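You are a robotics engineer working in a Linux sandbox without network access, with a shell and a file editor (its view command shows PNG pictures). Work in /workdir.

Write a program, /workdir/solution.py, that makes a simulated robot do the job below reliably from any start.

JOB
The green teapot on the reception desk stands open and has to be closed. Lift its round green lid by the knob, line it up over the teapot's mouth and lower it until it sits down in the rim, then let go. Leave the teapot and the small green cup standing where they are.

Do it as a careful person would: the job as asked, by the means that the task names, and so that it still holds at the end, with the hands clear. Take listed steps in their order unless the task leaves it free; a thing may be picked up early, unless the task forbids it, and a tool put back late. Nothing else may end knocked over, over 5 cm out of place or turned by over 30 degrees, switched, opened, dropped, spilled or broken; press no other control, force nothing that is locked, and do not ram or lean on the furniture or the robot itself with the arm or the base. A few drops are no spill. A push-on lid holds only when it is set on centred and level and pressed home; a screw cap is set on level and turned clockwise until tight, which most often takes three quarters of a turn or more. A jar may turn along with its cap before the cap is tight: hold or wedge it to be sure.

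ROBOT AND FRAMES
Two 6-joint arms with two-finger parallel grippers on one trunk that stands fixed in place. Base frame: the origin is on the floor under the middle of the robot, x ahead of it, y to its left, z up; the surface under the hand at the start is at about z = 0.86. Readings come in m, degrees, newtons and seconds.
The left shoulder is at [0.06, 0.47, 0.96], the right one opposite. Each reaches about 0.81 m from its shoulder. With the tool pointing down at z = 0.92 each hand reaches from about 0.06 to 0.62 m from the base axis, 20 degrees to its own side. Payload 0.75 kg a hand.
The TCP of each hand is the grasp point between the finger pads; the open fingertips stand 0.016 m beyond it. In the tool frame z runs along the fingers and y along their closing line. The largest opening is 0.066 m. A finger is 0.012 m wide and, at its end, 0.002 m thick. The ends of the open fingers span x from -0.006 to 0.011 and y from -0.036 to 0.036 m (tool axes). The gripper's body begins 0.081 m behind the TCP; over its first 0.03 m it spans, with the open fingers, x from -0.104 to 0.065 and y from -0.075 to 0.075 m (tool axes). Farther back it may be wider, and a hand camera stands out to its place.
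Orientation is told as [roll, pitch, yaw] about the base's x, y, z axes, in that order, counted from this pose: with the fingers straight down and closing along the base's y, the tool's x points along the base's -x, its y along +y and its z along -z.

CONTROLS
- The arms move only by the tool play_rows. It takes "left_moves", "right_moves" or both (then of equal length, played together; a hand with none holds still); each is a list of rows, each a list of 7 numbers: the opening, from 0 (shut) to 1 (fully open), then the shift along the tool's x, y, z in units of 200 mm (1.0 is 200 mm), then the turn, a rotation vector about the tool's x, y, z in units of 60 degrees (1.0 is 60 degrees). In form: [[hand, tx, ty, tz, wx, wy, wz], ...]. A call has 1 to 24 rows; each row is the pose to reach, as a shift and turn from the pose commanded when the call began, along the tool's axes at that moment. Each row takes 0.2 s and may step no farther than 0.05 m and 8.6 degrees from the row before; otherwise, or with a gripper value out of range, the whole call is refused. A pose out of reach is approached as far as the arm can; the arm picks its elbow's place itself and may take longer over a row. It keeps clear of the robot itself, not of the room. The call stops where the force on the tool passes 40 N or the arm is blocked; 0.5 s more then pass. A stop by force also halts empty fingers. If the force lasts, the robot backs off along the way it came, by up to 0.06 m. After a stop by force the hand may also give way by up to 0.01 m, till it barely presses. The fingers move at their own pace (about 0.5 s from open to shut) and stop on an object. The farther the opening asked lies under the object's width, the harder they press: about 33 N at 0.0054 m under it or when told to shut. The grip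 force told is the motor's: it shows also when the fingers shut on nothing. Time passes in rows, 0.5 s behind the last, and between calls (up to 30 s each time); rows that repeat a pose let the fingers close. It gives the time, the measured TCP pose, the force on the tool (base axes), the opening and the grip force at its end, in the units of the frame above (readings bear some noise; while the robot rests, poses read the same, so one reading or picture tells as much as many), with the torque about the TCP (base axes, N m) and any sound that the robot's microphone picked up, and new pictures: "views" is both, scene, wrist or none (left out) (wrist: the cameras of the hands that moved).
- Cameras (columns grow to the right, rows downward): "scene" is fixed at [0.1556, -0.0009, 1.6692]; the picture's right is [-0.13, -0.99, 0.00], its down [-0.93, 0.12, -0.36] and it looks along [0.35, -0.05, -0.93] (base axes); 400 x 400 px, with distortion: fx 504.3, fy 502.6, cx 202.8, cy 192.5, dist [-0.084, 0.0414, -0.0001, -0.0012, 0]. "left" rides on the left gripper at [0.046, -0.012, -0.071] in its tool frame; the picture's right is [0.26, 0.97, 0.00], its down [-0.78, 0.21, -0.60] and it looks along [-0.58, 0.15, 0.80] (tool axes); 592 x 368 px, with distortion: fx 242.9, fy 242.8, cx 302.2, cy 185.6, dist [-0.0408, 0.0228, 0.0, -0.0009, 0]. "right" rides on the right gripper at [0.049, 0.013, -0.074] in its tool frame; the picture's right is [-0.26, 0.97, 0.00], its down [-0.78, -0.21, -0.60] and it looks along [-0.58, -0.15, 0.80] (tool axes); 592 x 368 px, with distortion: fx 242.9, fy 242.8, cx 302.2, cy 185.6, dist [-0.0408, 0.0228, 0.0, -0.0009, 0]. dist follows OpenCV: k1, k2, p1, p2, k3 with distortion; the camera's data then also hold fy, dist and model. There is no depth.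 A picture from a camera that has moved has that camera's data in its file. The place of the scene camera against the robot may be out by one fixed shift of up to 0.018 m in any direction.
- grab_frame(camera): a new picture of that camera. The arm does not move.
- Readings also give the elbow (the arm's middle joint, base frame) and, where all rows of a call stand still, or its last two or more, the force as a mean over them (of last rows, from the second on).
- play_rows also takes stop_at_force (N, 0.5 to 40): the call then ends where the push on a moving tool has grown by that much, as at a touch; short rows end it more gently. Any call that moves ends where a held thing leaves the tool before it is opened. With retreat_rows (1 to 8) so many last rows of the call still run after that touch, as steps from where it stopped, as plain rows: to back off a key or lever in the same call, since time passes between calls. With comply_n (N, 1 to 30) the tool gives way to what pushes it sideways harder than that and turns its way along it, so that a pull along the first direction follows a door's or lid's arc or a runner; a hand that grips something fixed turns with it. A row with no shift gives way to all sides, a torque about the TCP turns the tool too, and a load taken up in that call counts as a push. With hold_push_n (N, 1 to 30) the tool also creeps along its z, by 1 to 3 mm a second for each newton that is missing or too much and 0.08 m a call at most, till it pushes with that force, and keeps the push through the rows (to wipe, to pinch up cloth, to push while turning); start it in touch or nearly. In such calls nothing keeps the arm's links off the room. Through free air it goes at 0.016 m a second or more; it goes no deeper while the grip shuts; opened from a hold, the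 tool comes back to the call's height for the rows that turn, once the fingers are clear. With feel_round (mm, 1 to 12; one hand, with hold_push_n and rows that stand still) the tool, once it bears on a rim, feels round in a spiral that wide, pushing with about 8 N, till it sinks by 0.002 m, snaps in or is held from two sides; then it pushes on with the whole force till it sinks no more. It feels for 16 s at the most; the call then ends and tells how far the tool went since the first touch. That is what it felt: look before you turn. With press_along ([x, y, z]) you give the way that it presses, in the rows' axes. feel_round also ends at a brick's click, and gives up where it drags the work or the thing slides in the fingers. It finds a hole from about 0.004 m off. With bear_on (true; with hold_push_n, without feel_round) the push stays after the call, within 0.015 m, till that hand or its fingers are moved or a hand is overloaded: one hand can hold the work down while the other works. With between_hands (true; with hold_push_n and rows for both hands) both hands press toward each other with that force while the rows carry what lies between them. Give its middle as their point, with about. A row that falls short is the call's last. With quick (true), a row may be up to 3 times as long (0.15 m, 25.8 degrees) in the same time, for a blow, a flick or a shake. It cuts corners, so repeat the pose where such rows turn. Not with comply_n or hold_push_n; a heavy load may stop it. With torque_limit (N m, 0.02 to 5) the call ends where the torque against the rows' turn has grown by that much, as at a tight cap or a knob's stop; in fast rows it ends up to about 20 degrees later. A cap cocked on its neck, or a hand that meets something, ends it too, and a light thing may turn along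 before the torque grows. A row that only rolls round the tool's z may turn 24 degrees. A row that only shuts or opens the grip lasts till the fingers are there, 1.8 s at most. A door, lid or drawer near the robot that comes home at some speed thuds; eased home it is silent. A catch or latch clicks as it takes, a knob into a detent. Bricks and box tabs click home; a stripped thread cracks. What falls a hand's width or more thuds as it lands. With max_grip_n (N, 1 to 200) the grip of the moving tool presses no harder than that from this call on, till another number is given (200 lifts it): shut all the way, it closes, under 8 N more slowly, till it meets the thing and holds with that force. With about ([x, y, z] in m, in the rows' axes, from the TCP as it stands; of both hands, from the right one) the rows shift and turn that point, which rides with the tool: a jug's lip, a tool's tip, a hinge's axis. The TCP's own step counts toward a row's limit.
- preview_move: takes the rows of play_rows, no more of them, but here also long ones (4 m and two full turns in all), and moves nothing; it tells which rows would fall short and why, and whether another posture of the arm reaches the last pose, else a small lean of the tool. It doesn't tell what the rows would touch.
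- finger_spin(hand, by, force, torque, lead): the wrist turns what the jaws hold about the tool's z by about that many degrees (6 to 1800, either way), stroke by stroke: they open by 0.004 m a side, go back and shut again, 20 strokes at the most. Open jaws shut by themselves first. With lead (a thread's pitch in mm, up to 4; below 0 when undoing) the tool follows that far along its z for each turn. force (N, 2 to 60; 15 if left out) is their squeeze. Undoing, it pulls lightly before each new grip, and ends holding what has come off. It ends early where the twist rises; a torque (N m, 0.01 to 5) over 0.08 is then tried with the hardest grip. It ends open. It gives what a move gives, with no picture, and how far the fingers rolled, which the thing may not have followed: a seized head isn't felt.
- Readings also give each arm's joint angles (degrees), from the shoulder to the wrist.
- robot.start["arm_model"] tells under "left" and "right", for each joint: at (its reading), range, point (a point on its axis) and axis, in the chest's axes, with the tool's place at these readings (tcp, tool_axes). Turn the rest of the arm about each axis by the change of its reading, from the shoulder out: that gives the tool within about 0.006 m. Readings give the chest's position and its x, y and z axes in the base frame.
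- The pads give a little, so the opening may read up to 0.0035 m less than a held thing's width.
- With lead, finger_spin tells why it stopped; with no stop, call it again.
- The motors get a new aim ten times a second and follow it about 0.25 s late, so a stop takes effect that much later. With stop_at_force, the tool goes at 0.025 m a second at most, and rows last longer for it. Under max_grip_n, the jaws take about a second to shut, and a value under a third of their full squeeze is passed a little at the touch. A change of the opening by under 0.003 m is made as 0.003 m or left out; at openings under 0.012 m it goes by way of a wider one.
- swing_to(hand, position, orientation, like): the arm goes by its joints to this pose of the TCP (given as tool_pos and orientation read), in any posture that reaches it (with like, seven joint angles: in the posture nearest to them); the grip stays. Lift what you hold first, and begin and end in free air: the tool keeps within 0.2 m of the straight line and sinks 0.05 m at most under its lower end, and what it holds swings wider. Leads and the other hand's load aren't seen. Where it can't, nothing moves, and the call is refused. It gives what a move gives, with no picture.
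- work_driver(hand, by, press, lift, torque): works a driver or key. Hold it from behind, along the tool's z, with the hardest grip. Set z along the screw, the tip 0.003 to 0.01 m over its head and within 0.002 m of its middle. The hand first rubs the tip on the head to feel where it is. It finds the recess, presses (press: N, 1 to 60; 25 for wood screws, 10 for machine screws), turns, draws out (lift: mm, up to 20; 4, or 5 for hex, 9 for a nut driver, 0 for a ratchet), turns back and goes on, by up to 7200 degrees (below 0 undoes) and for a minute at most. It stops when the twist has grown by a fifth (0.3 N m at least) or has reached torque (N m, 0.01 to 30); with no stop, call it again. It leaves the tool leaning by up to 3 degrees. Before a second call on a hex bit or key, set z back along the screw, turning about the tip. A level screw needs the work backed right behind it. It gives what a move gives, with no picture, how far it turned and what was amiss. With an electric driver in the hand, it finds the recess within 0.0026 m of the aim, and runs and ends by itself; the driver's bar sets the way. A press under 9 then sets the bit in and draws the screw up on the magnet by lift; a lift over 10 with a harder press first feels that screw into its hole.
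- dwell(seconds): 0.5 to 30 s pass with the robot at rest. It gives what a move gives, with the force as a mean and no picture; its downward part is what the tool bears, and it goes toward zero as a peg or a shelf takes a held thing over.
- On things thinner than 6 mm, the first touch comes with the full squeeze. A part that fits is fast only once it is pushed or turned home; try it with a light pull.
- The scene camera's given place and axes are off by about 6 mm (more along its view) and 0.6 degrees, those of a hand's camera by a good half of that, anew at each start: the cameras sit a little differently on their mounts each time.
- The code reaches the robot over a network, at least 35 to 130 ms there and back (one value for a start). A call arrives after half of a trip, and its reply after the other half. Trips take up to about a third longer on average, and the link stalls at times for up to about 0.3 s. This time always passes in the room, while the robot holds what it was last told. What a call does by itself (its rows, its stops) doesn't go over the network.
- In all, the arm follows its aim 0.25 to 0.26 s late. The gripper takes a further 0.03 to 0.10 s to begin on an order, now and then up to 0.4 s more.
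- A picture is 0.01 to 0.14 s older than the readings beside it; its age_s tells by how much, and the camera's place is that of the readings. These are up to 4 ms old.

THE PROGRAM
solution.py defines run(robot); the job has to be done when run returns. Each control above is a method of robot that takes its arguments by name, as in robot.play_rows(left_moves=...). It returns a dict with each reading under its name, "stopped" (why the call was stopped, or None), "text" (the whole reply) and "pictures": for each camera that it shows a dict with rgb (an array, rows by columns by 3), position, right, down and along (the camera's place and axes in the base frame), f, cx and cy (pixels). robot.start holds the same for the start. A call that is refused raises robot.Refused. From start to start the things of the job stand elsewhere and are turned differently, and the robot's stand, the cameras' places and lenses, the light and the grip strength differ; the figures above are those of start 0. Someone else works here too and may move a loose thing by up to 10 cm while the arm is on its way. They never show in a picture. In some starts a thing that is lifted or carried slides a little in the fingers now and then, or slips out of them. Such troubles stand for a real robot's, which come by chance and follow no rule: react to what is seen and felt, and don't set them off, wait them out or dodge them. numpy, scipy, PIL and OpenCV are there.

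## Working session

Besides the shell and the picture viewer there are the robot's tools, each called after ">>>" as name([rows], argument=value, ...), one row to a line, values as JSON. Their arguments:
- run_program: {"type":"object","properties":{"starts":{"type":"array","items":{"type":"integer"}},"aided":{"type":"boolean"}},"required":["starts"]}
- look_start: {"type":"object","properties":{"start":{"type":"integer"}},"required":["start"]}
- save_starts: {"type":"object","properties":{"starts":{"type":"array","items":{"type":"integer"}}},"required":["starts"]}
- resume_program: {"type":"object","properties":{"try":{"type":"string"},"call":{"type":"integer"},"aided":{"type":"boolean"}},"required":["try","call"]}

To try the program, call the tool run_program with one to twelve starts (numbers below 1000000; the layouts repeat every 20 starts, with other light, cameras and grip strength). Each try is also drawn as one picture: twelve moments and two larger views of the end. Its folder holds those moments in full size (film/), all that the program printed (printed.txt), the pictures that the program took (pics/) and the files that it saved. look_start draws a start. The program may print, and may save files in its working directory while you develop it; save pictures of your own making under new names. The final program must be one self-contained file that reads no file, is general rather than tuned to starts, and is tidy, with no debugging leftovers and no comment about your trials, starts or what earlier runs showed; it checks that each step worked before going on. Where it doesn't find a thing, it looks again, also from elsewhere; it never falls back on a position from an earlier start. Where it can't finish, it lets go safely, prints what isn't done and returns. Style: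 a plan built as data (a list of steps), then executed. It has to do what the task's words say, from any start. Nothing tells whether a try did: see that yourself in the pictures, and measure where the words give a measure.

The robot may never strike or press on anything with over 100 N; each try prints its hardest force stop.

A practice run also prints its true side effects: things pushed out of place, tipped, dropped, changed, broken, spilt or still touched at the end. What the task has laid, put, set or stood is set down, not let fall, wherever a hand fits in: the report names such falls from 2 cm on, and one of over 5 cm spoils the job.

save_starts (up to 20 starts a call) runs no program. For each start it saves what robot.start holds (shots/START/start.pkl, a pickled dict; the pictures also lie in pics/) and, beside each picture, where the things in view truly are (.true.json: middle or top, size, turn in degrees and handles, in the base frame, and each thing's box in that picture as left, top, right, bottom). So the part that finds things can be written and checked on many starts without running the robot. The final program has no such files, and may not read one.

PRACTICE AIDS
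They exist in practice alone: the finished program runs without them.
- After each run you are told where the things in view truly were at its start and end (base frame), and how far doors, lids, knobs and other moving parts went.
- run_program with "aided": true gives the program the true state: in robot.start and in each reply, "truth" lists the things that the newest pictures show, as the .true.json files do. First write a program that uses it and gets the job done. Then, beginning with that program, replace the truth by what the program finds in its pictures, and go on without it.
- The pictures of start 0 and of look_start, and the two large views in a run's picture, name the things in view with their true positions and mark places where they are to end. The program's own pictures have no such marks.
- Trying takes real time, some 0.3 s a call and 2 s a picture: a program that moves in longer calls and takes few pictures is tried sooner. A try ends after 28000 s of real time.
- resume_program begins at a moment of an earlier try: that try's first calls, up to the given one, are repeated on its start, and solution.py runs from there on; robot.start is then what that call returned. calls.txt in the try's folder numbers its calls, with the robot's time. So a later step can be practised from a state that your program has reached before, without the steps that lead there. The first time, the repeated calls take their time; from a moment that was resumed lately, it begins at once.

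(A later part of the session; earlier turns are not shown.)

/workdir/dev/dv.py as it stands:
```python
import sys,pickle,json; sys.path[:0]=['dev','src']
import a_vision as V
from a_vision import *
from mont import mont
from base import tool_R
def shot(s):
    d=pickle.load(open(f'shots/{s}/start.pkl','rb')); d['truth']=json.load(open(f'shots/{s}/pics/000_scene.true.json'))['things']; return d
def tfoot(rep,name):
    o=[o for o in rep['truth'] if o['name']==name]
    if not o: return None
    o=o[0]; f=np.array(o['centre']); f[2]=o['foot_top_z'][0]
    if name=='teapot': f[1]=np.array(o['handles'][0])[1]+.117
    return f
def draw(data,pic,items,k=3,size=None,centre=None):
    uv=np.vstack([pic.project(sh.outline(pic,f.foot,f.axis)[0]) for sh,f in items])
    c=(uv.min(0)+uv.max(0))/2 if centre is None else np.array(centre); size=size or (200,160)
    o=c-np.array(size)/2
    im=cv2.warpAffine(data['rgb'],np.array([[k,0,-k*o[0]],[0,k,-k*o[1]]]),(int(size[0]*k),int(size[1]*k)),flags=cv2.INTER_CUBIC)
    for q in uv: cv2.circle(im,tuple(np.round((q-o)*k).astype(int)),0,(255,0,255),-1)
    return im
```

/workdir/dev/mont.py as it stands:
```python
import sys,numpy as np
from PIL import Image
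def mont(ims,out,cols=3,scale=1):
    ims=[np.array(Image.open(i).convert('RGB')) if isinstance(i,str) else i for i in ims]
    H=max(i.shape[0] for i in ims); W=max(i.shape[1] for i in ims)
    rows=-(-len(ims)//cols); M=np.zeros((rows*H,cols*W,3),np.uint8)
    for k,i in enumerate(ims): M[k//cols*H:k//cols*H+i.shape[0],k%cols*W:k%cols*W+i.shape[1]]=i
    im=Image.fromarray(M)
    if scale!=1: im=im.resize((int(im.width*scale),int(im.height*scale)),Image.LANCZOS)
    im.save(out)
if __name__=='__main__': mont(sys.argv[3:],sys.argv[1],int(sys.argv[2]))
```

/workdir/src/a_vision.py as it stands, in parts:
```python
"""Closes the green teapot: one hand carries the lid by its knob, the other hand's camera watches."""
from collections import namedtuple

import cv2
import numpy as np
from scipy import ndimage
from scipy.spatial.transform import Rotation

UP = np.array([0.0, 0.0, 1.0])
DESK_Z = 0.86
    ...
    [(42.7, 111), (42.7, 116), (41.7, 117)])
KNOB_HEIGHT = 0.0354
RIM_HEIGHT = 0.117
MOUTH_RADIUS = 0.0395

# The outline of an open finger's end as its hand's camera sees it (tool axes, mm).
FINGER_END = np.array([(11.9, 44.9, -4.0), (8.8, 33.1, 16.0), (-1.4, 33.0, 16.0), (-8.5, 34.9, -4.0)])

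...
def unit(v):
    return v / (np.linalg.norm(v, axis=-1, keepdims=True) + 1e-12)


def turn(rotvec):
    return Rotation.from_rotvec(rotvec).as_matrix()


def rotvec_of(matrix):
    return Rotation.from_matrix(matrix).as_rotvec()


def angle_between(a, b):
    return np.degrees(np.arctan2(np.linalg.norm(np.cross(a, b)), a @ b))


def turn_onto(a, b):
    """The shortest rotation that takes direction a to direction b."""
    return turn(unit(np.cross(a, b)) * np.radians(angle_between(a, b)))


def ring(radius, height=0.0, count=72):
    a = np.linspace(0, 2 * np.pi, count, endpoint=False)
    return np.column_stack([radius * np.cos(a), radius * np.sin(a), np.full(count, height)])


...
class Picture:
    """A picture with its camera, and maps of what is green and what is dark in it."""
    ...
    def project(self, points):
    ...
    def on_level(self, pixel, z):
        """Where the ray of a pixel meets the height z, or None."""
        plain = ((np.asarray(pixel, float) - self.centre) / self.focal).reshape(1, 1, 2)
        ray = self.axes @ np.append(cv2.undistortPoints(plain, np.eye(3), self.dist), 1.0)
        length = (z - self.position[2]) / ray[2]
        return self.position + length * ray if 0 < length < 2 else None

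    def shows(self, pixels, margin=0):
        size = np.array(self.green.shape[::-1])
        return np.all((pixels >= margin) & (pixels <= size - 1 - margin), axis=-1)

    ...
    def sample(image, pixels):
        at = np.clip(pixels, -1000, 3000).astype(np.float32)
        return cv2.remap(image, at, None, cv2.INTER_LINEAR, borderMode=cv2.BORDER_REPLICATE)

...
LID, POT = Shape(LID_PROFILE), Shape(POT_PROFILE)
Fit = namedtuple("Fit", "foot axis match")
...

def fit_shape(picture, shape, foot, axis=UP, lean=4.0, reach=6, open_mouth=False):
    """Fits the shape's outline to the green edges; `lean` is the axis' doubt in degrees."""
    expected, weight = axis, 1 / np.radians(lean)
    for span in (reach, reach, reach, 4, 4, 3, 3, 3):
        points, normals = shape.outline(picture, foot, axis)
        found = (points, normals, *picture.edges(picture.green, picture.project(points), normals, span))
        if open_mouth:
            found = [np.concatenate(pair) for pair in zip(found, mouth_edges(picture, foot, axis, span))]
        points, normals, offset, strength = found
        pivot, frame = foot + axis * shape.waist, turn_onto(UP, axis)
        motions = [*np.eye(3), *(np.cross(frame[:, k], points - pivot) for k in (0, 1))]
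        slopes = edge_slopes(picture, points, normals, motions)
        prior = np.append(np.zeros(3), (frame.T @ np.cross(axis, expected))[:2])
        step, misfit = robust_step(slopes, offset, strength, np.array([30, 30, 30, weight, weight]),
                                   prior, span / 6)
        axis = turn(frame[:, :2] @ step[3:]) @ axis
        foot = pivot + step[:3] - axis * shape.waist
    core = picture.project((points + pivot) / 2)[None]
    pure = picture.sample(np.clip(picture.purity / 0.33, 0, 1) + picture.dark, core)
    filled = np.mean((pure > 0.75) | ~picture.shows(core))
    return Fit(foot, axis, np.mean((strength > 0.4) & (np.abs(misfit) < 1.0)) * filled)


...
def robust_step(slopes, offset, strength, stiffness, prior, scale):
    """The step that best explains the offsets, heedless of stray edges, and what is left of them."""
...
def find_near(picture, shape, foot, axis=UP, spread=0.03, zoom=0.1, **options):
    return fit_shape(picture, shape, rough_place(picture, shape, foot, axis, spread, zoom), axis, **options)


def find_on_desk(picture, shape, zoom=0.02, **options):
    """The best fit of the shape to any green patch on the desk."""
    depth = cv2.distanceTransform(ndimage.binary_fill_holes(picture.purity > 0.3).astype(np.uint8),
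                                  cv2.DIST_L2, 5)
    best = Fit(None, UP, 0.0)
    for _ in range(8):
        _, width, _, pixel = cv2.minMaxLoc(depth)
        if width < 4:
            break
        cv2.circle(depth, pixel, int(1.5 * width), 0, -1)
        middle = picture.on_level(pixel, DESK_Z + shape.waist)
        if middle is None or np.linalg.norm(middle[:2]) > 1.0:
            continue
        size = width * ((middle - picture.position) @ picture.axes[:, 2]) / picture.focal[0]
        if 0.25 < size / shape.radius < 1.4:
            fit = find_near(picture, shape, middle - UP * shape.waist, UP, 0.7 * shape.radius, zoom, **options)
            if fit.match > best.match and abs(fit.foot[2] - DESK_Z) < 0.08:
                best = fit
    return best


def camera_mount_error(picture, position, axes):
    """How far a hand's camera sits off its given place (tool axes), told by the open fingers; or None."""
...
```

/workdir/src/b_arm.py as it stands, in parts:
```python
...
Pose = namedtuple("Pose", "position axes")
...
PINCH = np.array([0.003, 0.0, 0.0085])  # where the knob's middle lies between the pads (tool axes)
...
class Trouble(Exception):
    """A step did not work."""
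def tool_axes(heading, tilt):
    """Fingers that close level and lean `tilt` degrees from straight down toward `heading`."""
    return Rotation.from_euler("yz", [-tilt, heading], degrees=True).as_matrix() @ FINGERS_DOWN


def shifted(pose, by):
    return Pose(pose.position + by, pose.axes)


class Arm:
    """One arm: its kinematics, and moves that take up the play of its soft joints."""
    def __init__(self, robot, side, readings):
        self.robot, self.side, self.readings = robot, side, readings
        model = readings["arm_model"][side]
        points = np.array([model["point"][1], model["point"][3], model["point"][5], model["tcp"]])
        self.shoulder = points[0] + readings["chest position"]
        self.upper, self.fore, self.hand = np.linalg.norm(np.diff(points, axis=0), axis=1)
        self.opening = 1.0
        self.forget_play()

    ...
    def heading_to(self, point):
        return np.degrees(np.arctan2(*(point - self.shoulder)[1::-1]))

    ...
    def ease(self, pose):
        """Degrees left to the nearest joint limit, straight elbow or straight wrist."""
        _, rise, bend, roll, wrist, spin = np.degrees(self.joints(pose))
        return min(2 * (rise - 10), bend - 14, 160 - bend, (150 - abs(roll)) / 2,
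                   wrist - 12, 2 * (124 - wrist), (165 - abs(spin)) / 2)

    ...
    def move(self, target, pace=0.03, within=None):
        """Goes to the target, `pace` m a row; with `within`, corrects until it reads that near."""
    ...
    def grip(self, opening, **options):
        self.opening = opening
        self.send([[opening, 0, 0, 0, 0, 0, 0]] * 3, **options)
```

```bash
cd /workdir; python3 - <<'EOF'
s=open('src/a_vision.py').read()
s=s.replace('''def fit_shape(picture, shape, foot, axis=UP, lean=4.0, reach=6, open_mouth=False):
    """Fits the shape's outline to the green edges; `lean` is the axis' doubt in degrees."""
    expected, weight = axis, 1 / np.radians(lean)
''','''def fit_shape(picture, shape, foot, axis=UP, lean=1.5, reach=6, open_mouth=False, keep_range=False):
    """Fits the shape's outline to the green edges; `lean` tells how freely the axis may turn."""
    expected = axis
    stiffness = np.array([30, 30, 1e5 if keep_range else 60, *[1 / np.radians(lean)] * 2])
    sight = turn_onto(UP, unit(foot + axis * shape.waist - picture.position))
''')
s=s.replace("motions = [*np.eye(3), *(np","motions = [*sight.T, *(np")
s=s.replace('''robust_step(slopes, offset, strength, np.array([30, 30, 30, weight, weight]),
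                                   prior, span / 6)''','robust_step(slopes, offset, strength, stiffness, prior, span / 6)')
s+='''

def standing(picture, shape, fit):
    """The foot of a fitted shape, given that it stands on the desk."""
    middle = fit.foot + fit.axis * shape.waist
    return picture.on_level(picture.project(middle), DESK_Z + shape.waist) - UP * shape.waist


def map_desk(picture, pot, lid):
    """Points on whatever stands about the pot and the lid, and bare places where the lid could lie."""
    step, middle = 0.01, (pot + lid) / 2
    x, y = np.meshgrid(*[np.arange(-0.35, 0.35, step)] * 2)
    cells = np.stack([x + middle[0], y + middle[1], np.full_like(x, DESK_Z)], axis=-1)
    light = picture.rgb.max(axis=2)
    pale = ((light > 0.66 * np.percentile(light, 90)) & (picture.purity < 0.1)).astype(np.float32)

    def holds(image, height):
        pixels = picture.project(cells + UP * height)
        return (picture.sample(image, pixels) > 0.5) & picture.shows(pixels)

    def around(point, radius):
        return np.linalg.norm((cells - point)[..., :2], axis=-1) < radius

    bare = ndimage.binary_opening(holds(pale, 0.0), iterations=2)
    desk = np.zeros(bare.shape, np.uint8)
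    if bare.any():
        cv2.fillConvexPoly(desk, cv2.convexHull(cv2.findNonZero(bare.astype(np.uint8))), 1)
    bare = (desk > 0) & (holds(pale, 0.0) | around(lid, LID.radius + 0.012))
    low = (desk > 0) & ~bare & holds(1 - pale, CLUTTER_HEIGHT / 2)
    things = [cells[ndimage.binary_opening(low)] + UP * CLUTTER_HEIGHT]
    solid = (picture.purity > 0.3).astype(np.float32)
    cv2.fillConvexPoly(solid, np.int32(picture.project(ring(LID.radius + 0.006, LID.waist) + lid)), 0)
    things += [cells[holds(solid, height) & around(pot, POT_SPAN)] + UP * height for height in (0.05, 0.08, 0.11)]
    room = ndimage.distance_transform_edt(np.pad(bare, 1))[1:-1, 1:-1] * step
    return np.vstack(things), cells[::3, ::3][room[::3, ::3] > LID.radius + 0.025]
'''
s=s.replace("KNOB_HEIGHT = 0.0354\n","KNOB_HEIGHT = 0.0354\nKNOB_WIDTH = 0.019\nSKIRT_HEIGHT = 0.008\nPOT_SPAN = 0.14  # spout and handle lie this near to the pot's axis\nCLUTTER_HEIGHT = 0.055  # taken for the cup and the other small things on the desk\n")
open('src/a_vision.py','w').write(s)
EOF
cat > src/c_plan.py <<'EOF'


# ---------------------------------------------------------------- choosing the way

# The open hand as balls: x, y, z (tool axes) and radius, in mm.
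HAND_BALLS = np.array([(3, -36, 8, 9), (3, 36, 8, 9), (2, -42, -20, 15), (2, 42, -20, 15),
                       (0, -50, -55, 22), (0, 50, -55, 22), (0, -50, -100, 30), (0, 50, -100, 30),
                       (0, 0, -105, 35), (48, -12, -72, 20), (48, 12, -72, 20), (-78, 0, -95, 35),
                       (-45, 0, -120, 25), (0, 0, -150, 40), (0, 0, -200, 40)]) / 1000
STANDOFFS = (0.11, 0.055, 0.02, 0.0)  # the hand looks at the knob from these distances
HOVER = 0.038  # the lid's foot travels this far over the rim
SEATED_KNOB = RIM_HEIGHT - SKIRT_HEIGHT + KNOB_HEIGHT
CARRY_Z = DESK_Z + RIM_HEIGHT + HOVER + KNOB_HEIGHT

# One carry of the lid, at one tilt of the hand: to a bare `spot` of the desk, or onto the pot (None).
Leg = namedtuple("Leg", "merit arm tilt pick_heading drop_heading spot")


def pinching(knob, axes, standoff=0.0):
    """The tool's pose with the knob between the pads, or `standoff` short of that and a little higher."""
    return Pose(knob - axes @ PINCH + standoff * (0.2 * UP - axes[:, 2]), axes)


def at_height(point, z):
    return np.append(point[:2], z)


def hand_balls(pose):
    return HAND_BALLS[:, :3] @ pose.axes.T + pose.position


def clearance(pose, points, radii=0.0):
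    gaps = cdist(hand_balls(pose), points) - HAND_BALLS[:, 3:] - radii
    return gaps.min(initial=1.0)


def best_heading(arm, knob, tilt, things):
    """The merit (0 to 1, below 0: unfit) and the heading of the best way to come at a knob."""
    options = []
    for swing in range(-70, 71, 10):
        heading = arm.heading_to(knob) + swing
        axes = tool_axes(heading, tilt)
        poses = [pinching(at_height(knob, CARRY_Z), axes)] + [pinching(knob, axes, s) for s in (0, 0.05, 0.11)]
        merit = min(1.0, (min(arm.ease(pose) for pose in poses) - 14) / 22)
        if merit > 0:
            merit = min(merit, (min(clearance(pose, things) for pose in poses) - 0.006) / 0.025)
        options.append((merit - 0.1 * (heading / 90) ** 2 - 0.1 * (swing / 70) ** 2, heading))
    return max(options)


def best_leg(arm, knob, goal, things, spot=None):
    """The best way for this arm to take the knob to the goal; its merit is below 0 if there is none."""
    legs = []
    for tilt in range(20, 61, 5):
        merit, drop_heading = best_heading(arm, goal, tilt, things)
        pick_merit, pick_heading = best_heading(arm, knob, tilt, things) if merit > 0 else (merit, 0.0)
        legs.append(Leg(min(merit, pick_merit) * (1 - tilt / 150), arm, tilt, pick_heading, drop_heading, spot))
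    return max(legs, key=lambda leg: leg.merit)


def choose_leg(arms, knob, seat, things, spots):
    """Straight onto the pot if one arm reaches both; else to a spot from where the other arm goes on."""
    best = max((best_leg(arm, knob, seat, things) for arm in arms), key=lambda leg: leg.merit)
    if best.merit > 0.08:
        return best
    second, first = sorted(arms, key=lambda arm: np.linalg.norm(seat - arm.shoulder))
    spots = sorted(spots, key=lambda spot: max(np.linalg.norm(spot - arm.shoulder) for arm in arms))
    for spot in spots[:12]:
        rest = spot + UP * KNOB_HEIGHT
        onward = best_leg(second, rest, seat, things).merit
        if onward > max(best.merit, 0.08):
            leg = best_leg(first, knob, rest, things, spot)
            best = max(best, leg._replace(merit=min(leg.merit, onward)), key=lambda leg: leg.merit)
    if best.merit <= 0:
        raise Trouble("no arm has a clear way to the lid and on to the pot")
    return best
EOF
cat > src/d_job.py <<'EOF'


# ---------------------------------------------------------------- the job

class Job:
    """What is known of the desk, and the steps; each raises Trouble if it did not work."""

    def __init__(self, robot):
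        self.robot = robot
        readings = dict(robot.start)
        self.arms = [Arm(robot, side, readings) for side in ("left", "right")]
        self.camera_at, self.mount_error = {}, {}
        for arm in self.arms:
            picture = Picture(robot.start["pictures"][arm.side])
            self.camera_at[arm] = (picture.position - arm.pose.position) @ arm.pose.axes
            self.mount_error[arm] = camera_mount_error(picture, *arm.pose)
        self.scene_shift = np.zeros(3)  # from the scene camera's frame to that of the arms
        self.pot = self.lid = self.things = self.spots = None
        self.leg = self.picked_at = None
        self.seen_pot = self.seen_lid = self.seen_at = None  # the watcher's view, and the hand's pose then
        self.holding = self.closed = False

    @property
    def knob(self):
        return self.lid.foot + self.lid.axis * KNOB_HEIGHT

    @property
    def seat(self):
        return self.pot + UP * SEATED_KNOB

    @property
    def carrier(self):
        return self.leg.arm

    @property
    def watcher(self):
        return self.other(self.carrier)

    def other(self, arm):
        return self.arms[1 - self.arms.index(arm)]

    # ------------------------------------------------------------ looking

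    def scene(self):
        return Picture(self.robot.grab_frame(camera="scene")["pictures"]["scene"], self.scene_shift)

    def view(self, arm):
        data = self.robot.grab_frame(camera=arm.side)["pictures"][arm.side]
        if self.mount_error[arm] is None and arm.opening == 1.0:
            self.mount_error[arm] = camera_mount_error(Picture(data), *arm.pose)
        error = self.mount_error[arm]
        return Picture(data, 0.0 if error is None else arm.pose.axes @ error)

    def desk_views(self):
        """Pictures of the desk: from the scene camera, then from each hand, turned this way and that."""
        yield self.scene()
        yield self.scene()
        for arm in reversed(self.arms):
            for heading in (30, 55, 5, 80, -20):
                arm.move(Pose(arm.rest.position, tool_axes(heading * arm.inward, 12)))
                yield self.view(arm)
            arm.move(arm.rest)

    def face_pot(self, arm):
        """Puts the hand's camera where it sees the mouth from the side and a little from above."""
        rim, other = self.pot + UP * RIM_HEIGHT, self.other(arm).pose
        swept = np.vstack([hand_balls(shifted(other, UP * dz)) for dz in (0.0, -0.025, -0.05)])
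        options = []
        for distance, swing, tilt in product((0.22, 0.24, 0.26, 0.30), range(-30, 31, 10), (28, 35)):
            heading = arm.heading_to(rim) + swing
            axes = tool_axes(heading + 6 * arm.inward, tilt)
            pose = Pose(rim - distance * tool_axes(heading, 71)[:, 2] - axes @ self.camera_at[arm], axes)
            room = min(clearance(pose, self.things) + 0.01, clearance(pose, swept, np.tile(HAND_BALLS[:, 3], 3)))
            merit = min(arm.ease(pose) / 15, room / 0.045, 1.0)
            options.append((merit - 2 * distance - 0.001 * (abs(swing) + tilt), merit, pose))
        _, merit, pose = max(options, key=lambda option: option[0])
        if merit < 0.4:
            raise Trouble(f"the {arm.side} hand has no room to look at the pot")
        arm.move(pose, within=0.008)

    def lid_over_rim(self, lid, pot):
        """From the middle of the rim to that of the lid's brim, in level axes."""
        apart = lid.foot + lid.axis * SKIRT_HEIGHT - pot.foot - pot.axis * RIM_HEIGHT
        return turn_onto(pot.axis, UP) @ apart

    def lid_on_pot(self, arm):
        """Looks at the pot from this hand: the lid that lies on it (or None), and whether it sits in the rim."""
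        picture = self.view(arm)
        whole = find_near(picture, CLOSED_POT, self.pot, spread=0.04, lean=0.6)
        lid = find_near(picture, LID, whole.foot + whole.axis * (RIM_HEIGHT - SKIRT_HEIGHT), whole.axis,
                        spread=0.02, zoom=0.0, lean=0.6, keep_range=True)
        knob = picture.project(lid.foot + lid.axis * KNOB_HEIGHT).reshape(1, 1, 2)
        if whole.match < 0.2 or lid.match < 0.2 or picture.sample(picture.green, knob).item() < 0.5:
            return None, False
        off = self.lid_over_rim(lid, whole)
        axis = turn_onto(whole.axis, UP) @ lid.axis
        across = unit(np.cross(UP, lid.foot - picture.position))
        seated = abs(off @ across) < 0.0052 and abs(off[2]) < 0.0025 and abs(axis @ across) < np.radians(3.5)
        return Fit(self.pot + UP * RIM_HEIGHT + off - axis * SKIRT_HEIGHT, axis, lid.match), seated

    # ------------------------------------------------------------ steps: survey

    def clear_hands(self):
        for arm in self.arms:
            if np.linalg.norm(arm.pose.position - arm.rest.position) > 0.03:
                if arm.pose.position[2] < CARRY_Z - 0.01:
                    risen = Pose(at_height(arm.pose.position, CARRY_Z), arm.pose.axes)
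                    if arm.ease(risen) > 0:
                        arm.move(risen)
                arm.move(arm.rest)

    def find_pot(self):
        for picture in self.desk_views():
            fit = max((find_on_desk(picture, POT, open_mouth=state) for state in (True, False)),
                      key=lambda found: found.match)
            if fit.match > 0.35:
                self.pot = standing(picture, POT, fit)
                return
        raise Trouble("the teapot is not to be seen")

    def find_lid(self):
        for count, picture in enumerate(self.desk_views()):
            fit = find_on_desk(picture, LID)
            if fit.match > 0.5:
                self.lid = Fit(standing(picture, LID, fit), UP, fit.match)
                return
            if count == 1 and self.find_lid_on_pot():
                return
        raise Trouble("the lid is not to be seen with its knob up")

    def find_lid_on_pot(self):
        self.things, _ = map_desk(self.scene(), self.pot, self.pot)
        sightings = []
        for arm in self.arms:
            self.face_pot(arm)
            sightings.append(self.lid_on_pot(arm))
            self.clear_hands()
        self.closed = all(seated for _, seated in sightings)
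        lids = [lid for lid, _ in sightings if lid]
        if lids:
            self.lid = max(lids, key=lambda lid: lid.match)
        return bool(lids)

    def choose_way(self):
        self.things, self.spots = map_desk(self.scene(), self.pot, self.lid.foot)
        self.leg = choose_leg(self.arms, self.knob, self.seat, self.things, self.spots)

    # ------------------------------------------------------------ steps: taking the lid

    def sight_lid(self, spread):
        """Measures the lid from the carrying hand; gives how far off the expected place it lies."""
        fit = find_near(self.view(self.carrier), LID, self.lid.foot, self.lid.axis, spread, zoom=4 * spread)
        moved = fit.foot - self.lid.foot
        if fit.match < 0.33 or np.linalg.norm(moved) > 1.3 * spread:
            raise Trouble("the lid is not where it was")
        self.lid = fit
        return moved

    def grip_axes(self):
        axes = tool_axes(self.leg.pick_heading, self.leg.tilt)
        square = turn_onto(UP, self.lid.axis) @ axes
        return square if self.carrier.ease(pinching(self.knob, square)) > 8 else axes

    def look_at_lid(self):
        pose = pinching(self.knob, self.grip_axes(), STANDOFFS[0])
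        self.carrier.move(Pose(at_height(pose.position, max(CARRY_Z, pose.position[2])), pose.axes))
        self.carrier.move(pose, pace=0.02, within=0.008)
        shift = self.sight_lid(0.035) * [1, 1, 0]
        if np.linalg.norm(self.scene_shift + shift) < 0.04:
            self.scene_shift, self.pot, self.things = [v + shift for v in (self.scene_shift, self.pot, self.things)]
            spot = None if self.leg.spot is None else self.leg.spot + shift
            goal = self.seat if spot is None else spot + UP * KNOB_HEIGHT
            knob = at_height(self.knob, pose.position[2] + (pose.axes @ PINCH)[2] + STANDOFFS[0] * (pose.axes[2, 2] - 0.2))
            self.leg = best_leg(self.carrier, knob, goal, self.things, spot)
            if self.leg.merit <= 0:
                raise Trouble("seen from near, this arm has no clear way")

    def reach_knob(self):
        arm = self.carrier
        for standoff, spread in zip(STANDOFFS[1:-1], (0.02, 0.012)):
            axes = self.grip_axes()
            arm.move(pinching(self.knob, axes, standoff), pace=0.015, within=0.004)
            self.sight_lid(spread)
        for _ in range(6):
            arm.move(pinching(self.knob, axes), pace=0.006)
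            self.sight_lid(0.01)
            off = (self.knob - arm.pose.position) @ arm.pose.axes - PINCH
            if np.all(np.abs(off) < (0.0016, 0.0025, 0.002)):
                return
        if np.abs(off).max() > 0.0035:
            raise Trouble("the fingers did not come round the knob")

    def check_hold(self):
        self.holding = 0.008 < self.carrier.width < KNOB_WIDTH + 0.004
        if not self.holding:
            raise Trouble("the knob is not in the fingers")

    def held_lid(self):
        """The lid as the carrying hand's camera sees it in the fingers."""
        self.check_hold()
        pose = self.carrier.pose
        axis = pose.axes @ self.picked_at.axes.T @ self.lid.axis
        return find_near(self.view(self.carrier), LID, pose.position + pose.axes @ PINCH - axis * KNOB_HEIGHT,
                         axis, spread=0.008, zoom=0.04, lean=4.0, reach=10)

    def grip_knob(self):
        self.carrier.grip(0.0)
        self.picked_at = self.carrier.pose
        self.check_hold()

    def lift_lid(self):
        arm = self.carrier
        arm.move(shifted(arm.pose, UP * 0.018), pace=0.008)
        lid = self.held_lid()
        off = (lid.foot + lid.axis * KNOB_HEIGHT - arm.pose.position) @ arm.pose.axes - PINCH
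        if lid.match < 0.25 or np.linalg.norm(off) > 0.005 or angle_between(lid.axis, self.lid.axis) > 8:
            raise Trouble("the lid hangs badly in the fingers")
        arm.move(pinching(at_height(self.knob, CARRY_Z), tool_axes(self.leg.pick_heading, self.leg.tilt)),
                 pace=0.02, within=0.008)
        self.check_hold()

    def carry_lid(self):
        goal = self.pot if self.leg.spot is None else self.leg.spot
        self.carrier.move(pinching(at_height(goal, CARRY_Z), tool_axes(self.leg.drop_heading, self.leg.tilt)),
                          pace=0.02, within=0.005)
        self.check_hold()

    # ------------------------------------------------------------ steps: closing the pot

    def watch_mouth(self):
        for _ in range(2):
            self.face_pot(self.watcher)
            picture = self.view(self.watcher)
            self.seen_pot = find_near(picture, POT, self.pot, spread=0.04, open_mouth=True)
            if self.seen_pot.match > 0.35:
                return
            self.watcher.move(self.watcher.rest)
            picture = self.scene()
            fit = find_on_desk(picture, POT, open_mouth=True)
            if fit.match > 0.3:
                self.pot = standing(picture, POT, fit)
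                self.carry_lid()
        raise Trouble("the teapot's mouth is not to be seen")

    def steer_lid(self, shift, levelling=np.zeros(3), pace=0.008, within=None):
        """Shifts the held lid, and turns it about its brim's middle as far as the arm can."""
        arm = self.carrier
        position, axes = arm.pose
        brim = position + axes @ PINCH - UP * (KNOB_HEIGHT - SKIRT_HEIGHT)
        for share in (1.0, 0.6, 0.3, 0.0):
            turned = turn(share * levelling)
            target = Pose(brim + shift + turned @ (position - brim), turned @ axes)
            if arm.ease(target) > 2:
                break
        arm.move(target, pace, within)
        self.check_hold()

    def line_up(self):
        for count in range(8):
            picture, pose = self.view(self.watcher), self.carrier.pose
            pot = fit_shape(picture, POT, self.seen_pot.foot, self.seen_pot.axis, open_mouth=True)
            lid = find_near(picture, LID, pose.position + pose.axes @ PINCH - UP * KNOB_HEIGHT, pot.axis, lean=3.0)
            if lid.match < 0.3 or pot.match < 0.3:
                raise Trouble("lid and mouth are not to be seen together")
            self.seen_pot, self.seen_lid, self.seen_at = pot, lid, pose
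            off = self.lid_over_rim(lid, pot) - UP * (HOVER + SKIRT_HEIGHT)
            lean, miss = angle_between(lid.axis, pot.axis), np.linalg.norm(off[:2])
            if miss < 0.004 and abs(off[2]) < 0.008 and lean < 1.5 + 0.7 * count:
                return
            self.steer_lid(-off, rotvec_of(turn_onto(lid.axis, pot.axis)), within=0.003)
        raise Trouble("the lid does not come level over the mouth")

    def track_lid(self):
        """Where the held lid is over the rim: its range by the arm's readings, the rest by the watcher."""
        pose, then, lid = self.carrier.pose, self.seen_at, self.seen_lid
        travel = pose.position + pose.axes @ PINCH - then.position - then.axes @ PINCH
        axis = pose.axes @ then.axes.T @ lid.axis
        foot = lid.foot + (lid.axis - axis) * KNOB_HEIGHT + turn_onto(UP, self.seen_pot.axis) @ travel
        fit = fit_shape(self.view(self.watcher), LID, foot, axis, lean=0.3, keep_range=True)
        if fit.match < 0.15:
            raise Trouble("the lid was lost from sight on its way down")
        return self.lid_over_rim(fit, self.seen_pot)

    def sink(self, aim):
        """Lowers the lid at `aim` from the rim's middle; tells whether it came down into the rim."""
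        off = self.lid_over_rim(self.seen_lid, self.seen_pot)
        for _ in range(4):
            self.steer_lid(aim + UP * (SKIRT_HEIGHT + 0.007) - off, pace=0.006)
            off = self.track_lid()
            if np.linalg.norm((off - aim)[:2]) < 0.0015:
                break
        stalls = 0
        while off[2] > 0.001 and stalls < 2:
            before, step = off[2], min(off[2] + 0.0005, 0.006)
            self.steer_lid((aim - off) * [1, 1, 0] * (before > SKIRT_HEIGHT) - UP * step, pace=0.002)
            off = self.track_lid()
            stalls += before - off[2] < 0.3 * step
        return off[2] < 0.003

    def seat_lid(self):
        away = unit((self.seen_pot.foot - self.watcher.pose.position) * [1, 1, 0])
        for aside in (0.0, 0.0035, -0.0035):
            if self.sink(aside * away):
                return
            self.steer_lid(UP * HOVER)
            self.line_up()
        raise Trouble("the lid does not go down into the rim")

    def let_go(self):
        arm = self.carrier
        arm.grip(1.0)
        self.holding = False
        if arm.width < 0.05:
            raise Trouble("the fingers did not open")
        self.back_off()

    def back_off(self):
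        arm = self.carrier
        for rise, back in ((0.015, 0.01), (0.03, 0.07)):
            target = shifted(arm.pose, UP * rise - back * arm.pose.axes[:, 2])
            if arm.ease(target) > 0:
                arm.move(target, pace=0.012)

    def check_closed(self):
        _, seated = self.lid_on_pot(self.watcher)
        self.watcher.move(self.watcher.rest)
        self.face_pot(self.carrier)
        self.closed = self.lid_on_pot(self.carrier)[1] and seated
        if not self.closed:
            raise Trouble("the lid does not sit level in the rim")

    # ------------------------------------------------------------ steps: the lid back onto the desk

    def set_down(self):
        """Lowers the held lid until it sinks no more."""
        arm = self.carrier
        resting = self.picked_at.position[2]
        if arm.pose.position[2] > resting + 0.025:
            arm.move(Pose(at_height(arm.pose.position, resting + 0.018), arm.pose.axes), pace=0.015)
        stalls = 0
        while stalls < 2 and arm.pose.position[2] > resting - 0.025:
            before = arm.pose.position[2]
            arm.move(shifted(arm.pose, -UP * 0.004), pace=0.002)
            stalls = stalls + 1 if before - arm.pose.position[2] < 0.0018 else 0

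    def take_back(self):
        """Takes the held lid back over the place where it was picked up."""
        arm = self.carrier
        if np.linalg.norm((arm.pose.position - self.picked_at.position)[:2]) > 0.02:
            for position, axes in (arm.pose, self.picked_at):
                arm.move(pinching(at_height(position + axes @ PINCH, CARRY_Z - 0.01), axes), pace=0.02)

    def free_hand(self):
        """After a trouble: puts down what is held, and gets the open hand out of the way."""
        if self.leg is None:
            return
        if self.carrier.opening < 1.0:
            with suppress(Trouble):
                self.check_hold()
                self.take_back()
            with suppress(Trouble):
                self.check_hold()
                self.set_down()
            self.let_go()
        elif np.linalg.norm(self.carrier.pose.position - self.knob) < 0.08:
            self.back_off()


# ---------------------------------------------------------------- the plan

Step = namedtuple("Step", "name action")
ROUNDS = 8

SURVEY = [Step("clear the view", Job.clear_hands),
          Step("find the teapot", Job.find_pot),
          Step("find the lid", Job.find_lid)]
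FETCH = [Step("choose the arm and its way", Job.choose_way),
         Step("look at the lid from near", Job.look_at_lid),
         Step("bring the fingers round the knob", Job.reach_knob),
         Step("grip the knob", Job.grip_knob),
         Step("lift the lid", Job.lift_lid),
         Step("carry the lid", Job.carry_lid)]
CLOSE = [Step("watch the mouth with the other hand", Job.watch_mouth),
         Step("line the lid up over the mouth", Job.line_up),
         Step("lower the lid into the rim", Job.seat_lid),
         Step("let go", Job.let_go),
         Step("check that the lid sits in the rim", Job.check_closed),
         Step("take the hands away", Job.clear_hands)]
PASS_ON = [Step("set the lid down for the other hand", Job.set_down),
           Step("let go", Job.let_go)]
RECOVER = [Step("free the hand", Job.free_hand),
           Step("take the hands away", Job.clear_hands)]


def execute(job, steps):
    """Takes the steps in their order; tells whether all of them worked."""
    for step in steps:
        try:
            step.action(job)
        except Trouble as trouble:
            print(f"Could not {step.name}: {trouble}.")
            return False
    return True


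def run(robot):
    job = Job(robot)
    for _ in range(ROUNDS):
        worked = execute(job, SURVEY)
        if worked and not job.closed:
            worked = execute(job, FETCH) and execute(job, CLOSE if job.leg.spot is None else PASS_ON)
        if not worked:
            execute(job, RECOVER)
        if job.closed:
            print("The lid sits in the teapot's rim.")
            return
    print("Not done: the lid is not seen to sit in the teapot's rim.")
EOF
python3 - <<'EOF'
s=open('/workdir/src/a_vision.py').read()
s=s.replace("from collections import namedtuple\n","from collections import namedtuple\nfrom contextlib import suppress\nfrom itertools import product\n").replace("from scipy.spatial.transform","from scipy.spatial.distance import cdist\nfrom scipy.spatial.transform")
s=s.replace("def find_on_desk(picture, shape, zoom=0.02, **options):","def find_on_desk(picture, shape, **options):").replace("0.7 * shape.radius, zoom, **options)","0.7 * shape.radius, 0.04,\n                            lean=0.5, **options)")
open('/workdir/src/a_vision.py','w').write(s)
s=open('/workdir/src/b_arm.py').read()
s=s.replace("        self.opening = 1.0\n","        self.inward = -np.sign(self.shoulder[1])  # the sign of a heading toward the robot's middle\n        self.rest = Pose(np.array([0.25, -0.31 * self.inward, 1.12]), tool_axes(30 * self.inward, 15))\n        self.opening = 1.0\n",1)
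open('/workdir/src/b_arm.py','w').write(s)
EOF
cat > dev/spy.py <<'EOF'


import pickle as _pk, time as _tm, traceback as _tb
class _Spy:
    def __init__(s,r): s.r=r; s.start=r.start; s.Refused=r.Refused; s.log=[('start',r.start)]; s.tag=''; s.ev=[]
    def __getattr__(s,n):
        def f(**k):
            rep=getattr(s.r,n)(**k); s.log.append((s.tag,dict(rep,args=k))); return rep
        return f
_run=run
def run(robot):
    spy=_Spy(robot); G=globals()
    def wrapstep(st):
        def f(job):
            spy.tag=st.action.__name__; spy.job=job
            if '_hook' in G: G['_hook'](job,spy.tag)
            try: st.action(job)
            except Trouble as t: spy.ev.append((len(spy.log)-1,spy.tag,'trouble',str(t))); raise
            if spy.tag in('choose_way','look_at_lid'): l=job.leg; spy.ev.append((len(spy.log)-1,spy.tag,'leg',(l.arm.side,l.tilt,round(l.pick_heading),round(l.drop_heading),round(float(l.merit),2),l.spot,np.round(job.scene_shift[:2]*1e3))))
        return Step(st.name,f)
    for n in('SURVEY','FETCH','CLOSE','PASS_ON','RECOVER'): G[n][:]=[wrapstep(s) for s in G[n]]
    fs=fit_shape
    def fit(p,sh,*a,**k):
        r=fs(p,sh,*a,**k); spy.ev.append((len(spy.log)-1,spy.tag,'fit',([n for n in G if G[n] is sh][0],tuple(r),p.position,a,k))); return r
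    G['fit_shape']=fit
    lr=Job.lid_over_rim
    def lor(s,l,p):
        r=lr(s,l,p); spy.ev.append((len(spy.log)-1,spy.tag,'off',(r,turn_onto(p.axis,UP)@l.axis,l.match,p.match))); return r
    Job.lid_over_rim=lor
    rw=Arm.rows
    def rows(s,aims): spy.ev.append((len(spy.log),spy.tag,'aims',(s.side,np.array(aims),s.slack_up,s.slack_down))); return rw(s,aims)
    Arm.rows=rows
    fo=Arm.follow
    def follow(s,path): spy.ev.append((len(spy.log),spy.tag,'path',np.array(path))); return fo(s,path)
    Arm.follow=follow
    try: _run(spy)
    finally: _pk.dump(spy.log,open('log.pkl','wb')); _pk.dump(spy.ev,open('ev.pkl','wb'))
EOF
cat > build.sh <<'EOF'
#!/bin/bash
cd /workdir; cat src/a_vision.py src/b_arm.py src/c_plan.py src/d_job.py > dev/sol.py; cat dev/sol.py "$@" > solution.py; python3 -m py_compile solution.py
EOF
chmod +x build.sh; bash build.sh dev/spy.py
sed -i 's/import a_vision as V/import sol as V/; s/from a_vision import/from sol import/' dev/dv.py
cat > dev/t8.py <<'EOF'
from dv import *
import time
ims=[]
for s in range(20):
    d=shot(s); pic=Picture(d['pictures']['scene']); t=time.time()
    l=standing(pic,LID,find_on_desk(pic,LID)); pic.position+=tfoot(d,'teapot lid')-l
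    l=standing(pic,LID,find_on_desk(pic,LID)); p=standing(pic,POT,find_on_desk(pic,POT,open_mouth=True))
    th,sp=map_desk(pic,p,l); arms=[Arm(None,h,d) for h in('left','right')]; t=time.time()
    out=[]
    for a in arms:
        g=best_leg(a,l+UP*KNOB_HEIGHT,p+UP*SEATED_KNOB,th); out.append('%s %.2f T%d %d %d'%(a.side,g.merit,g.tilt,g.pick_heading,g.drop_heading))
    print(s,l[:2].round(2),out,len(th),len(sp),'%.1fs'%(time.time()-t),[round(a.ease(a.rest)) for a in arms])
    im=d['pictures']['scene']['rgb'].copy()
    for q in pic.project(th*[1,1,0]+UP*.86): cv2.circle(im,tuple(q.round().astype(int)),1,(255,0,0),-1)
    for q in pic.project(sp): cv2.circle(im,tuple(q.round().astype(int)),1,(0,0,255),-1)
    ims.append(im)
mont([ims[i] for i in(2,4,5,6,7,14,17,19)],'pics/z.png',4)
EOF
python3 dev/t8.py
```

```text
0 [ 0.44 -0.15] ['left -0.49 T60 0 -59', 'right -0.04 T55 20 77'] 1034 7 0.1s [64, 64]Traceback (most recent call last):
  File "/workdir/dev/t8.py", line 7, in <module>
    l=standing(pic,LID,find_on_desk(pic,LID)); p=standing(pic,POT,find_on_desk(pic,POT,open_mouth=True))
                                                 ~~~~~~~~^^^^^^^^^^^^^^^^^^^^^^^^^^^^^^^^^^^^^^^^^^^^^^^
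  File "/workdir/dev/sol.py", line 280, in standing
    middle = fit.foot + fit.axis * shape.waist
             ~~~~~~~~~^~~~~~~~~~~~~~~~~~~~~~~~
TypeError: unsupported operand type(s) for +: 'NoneType' and 'float'
```

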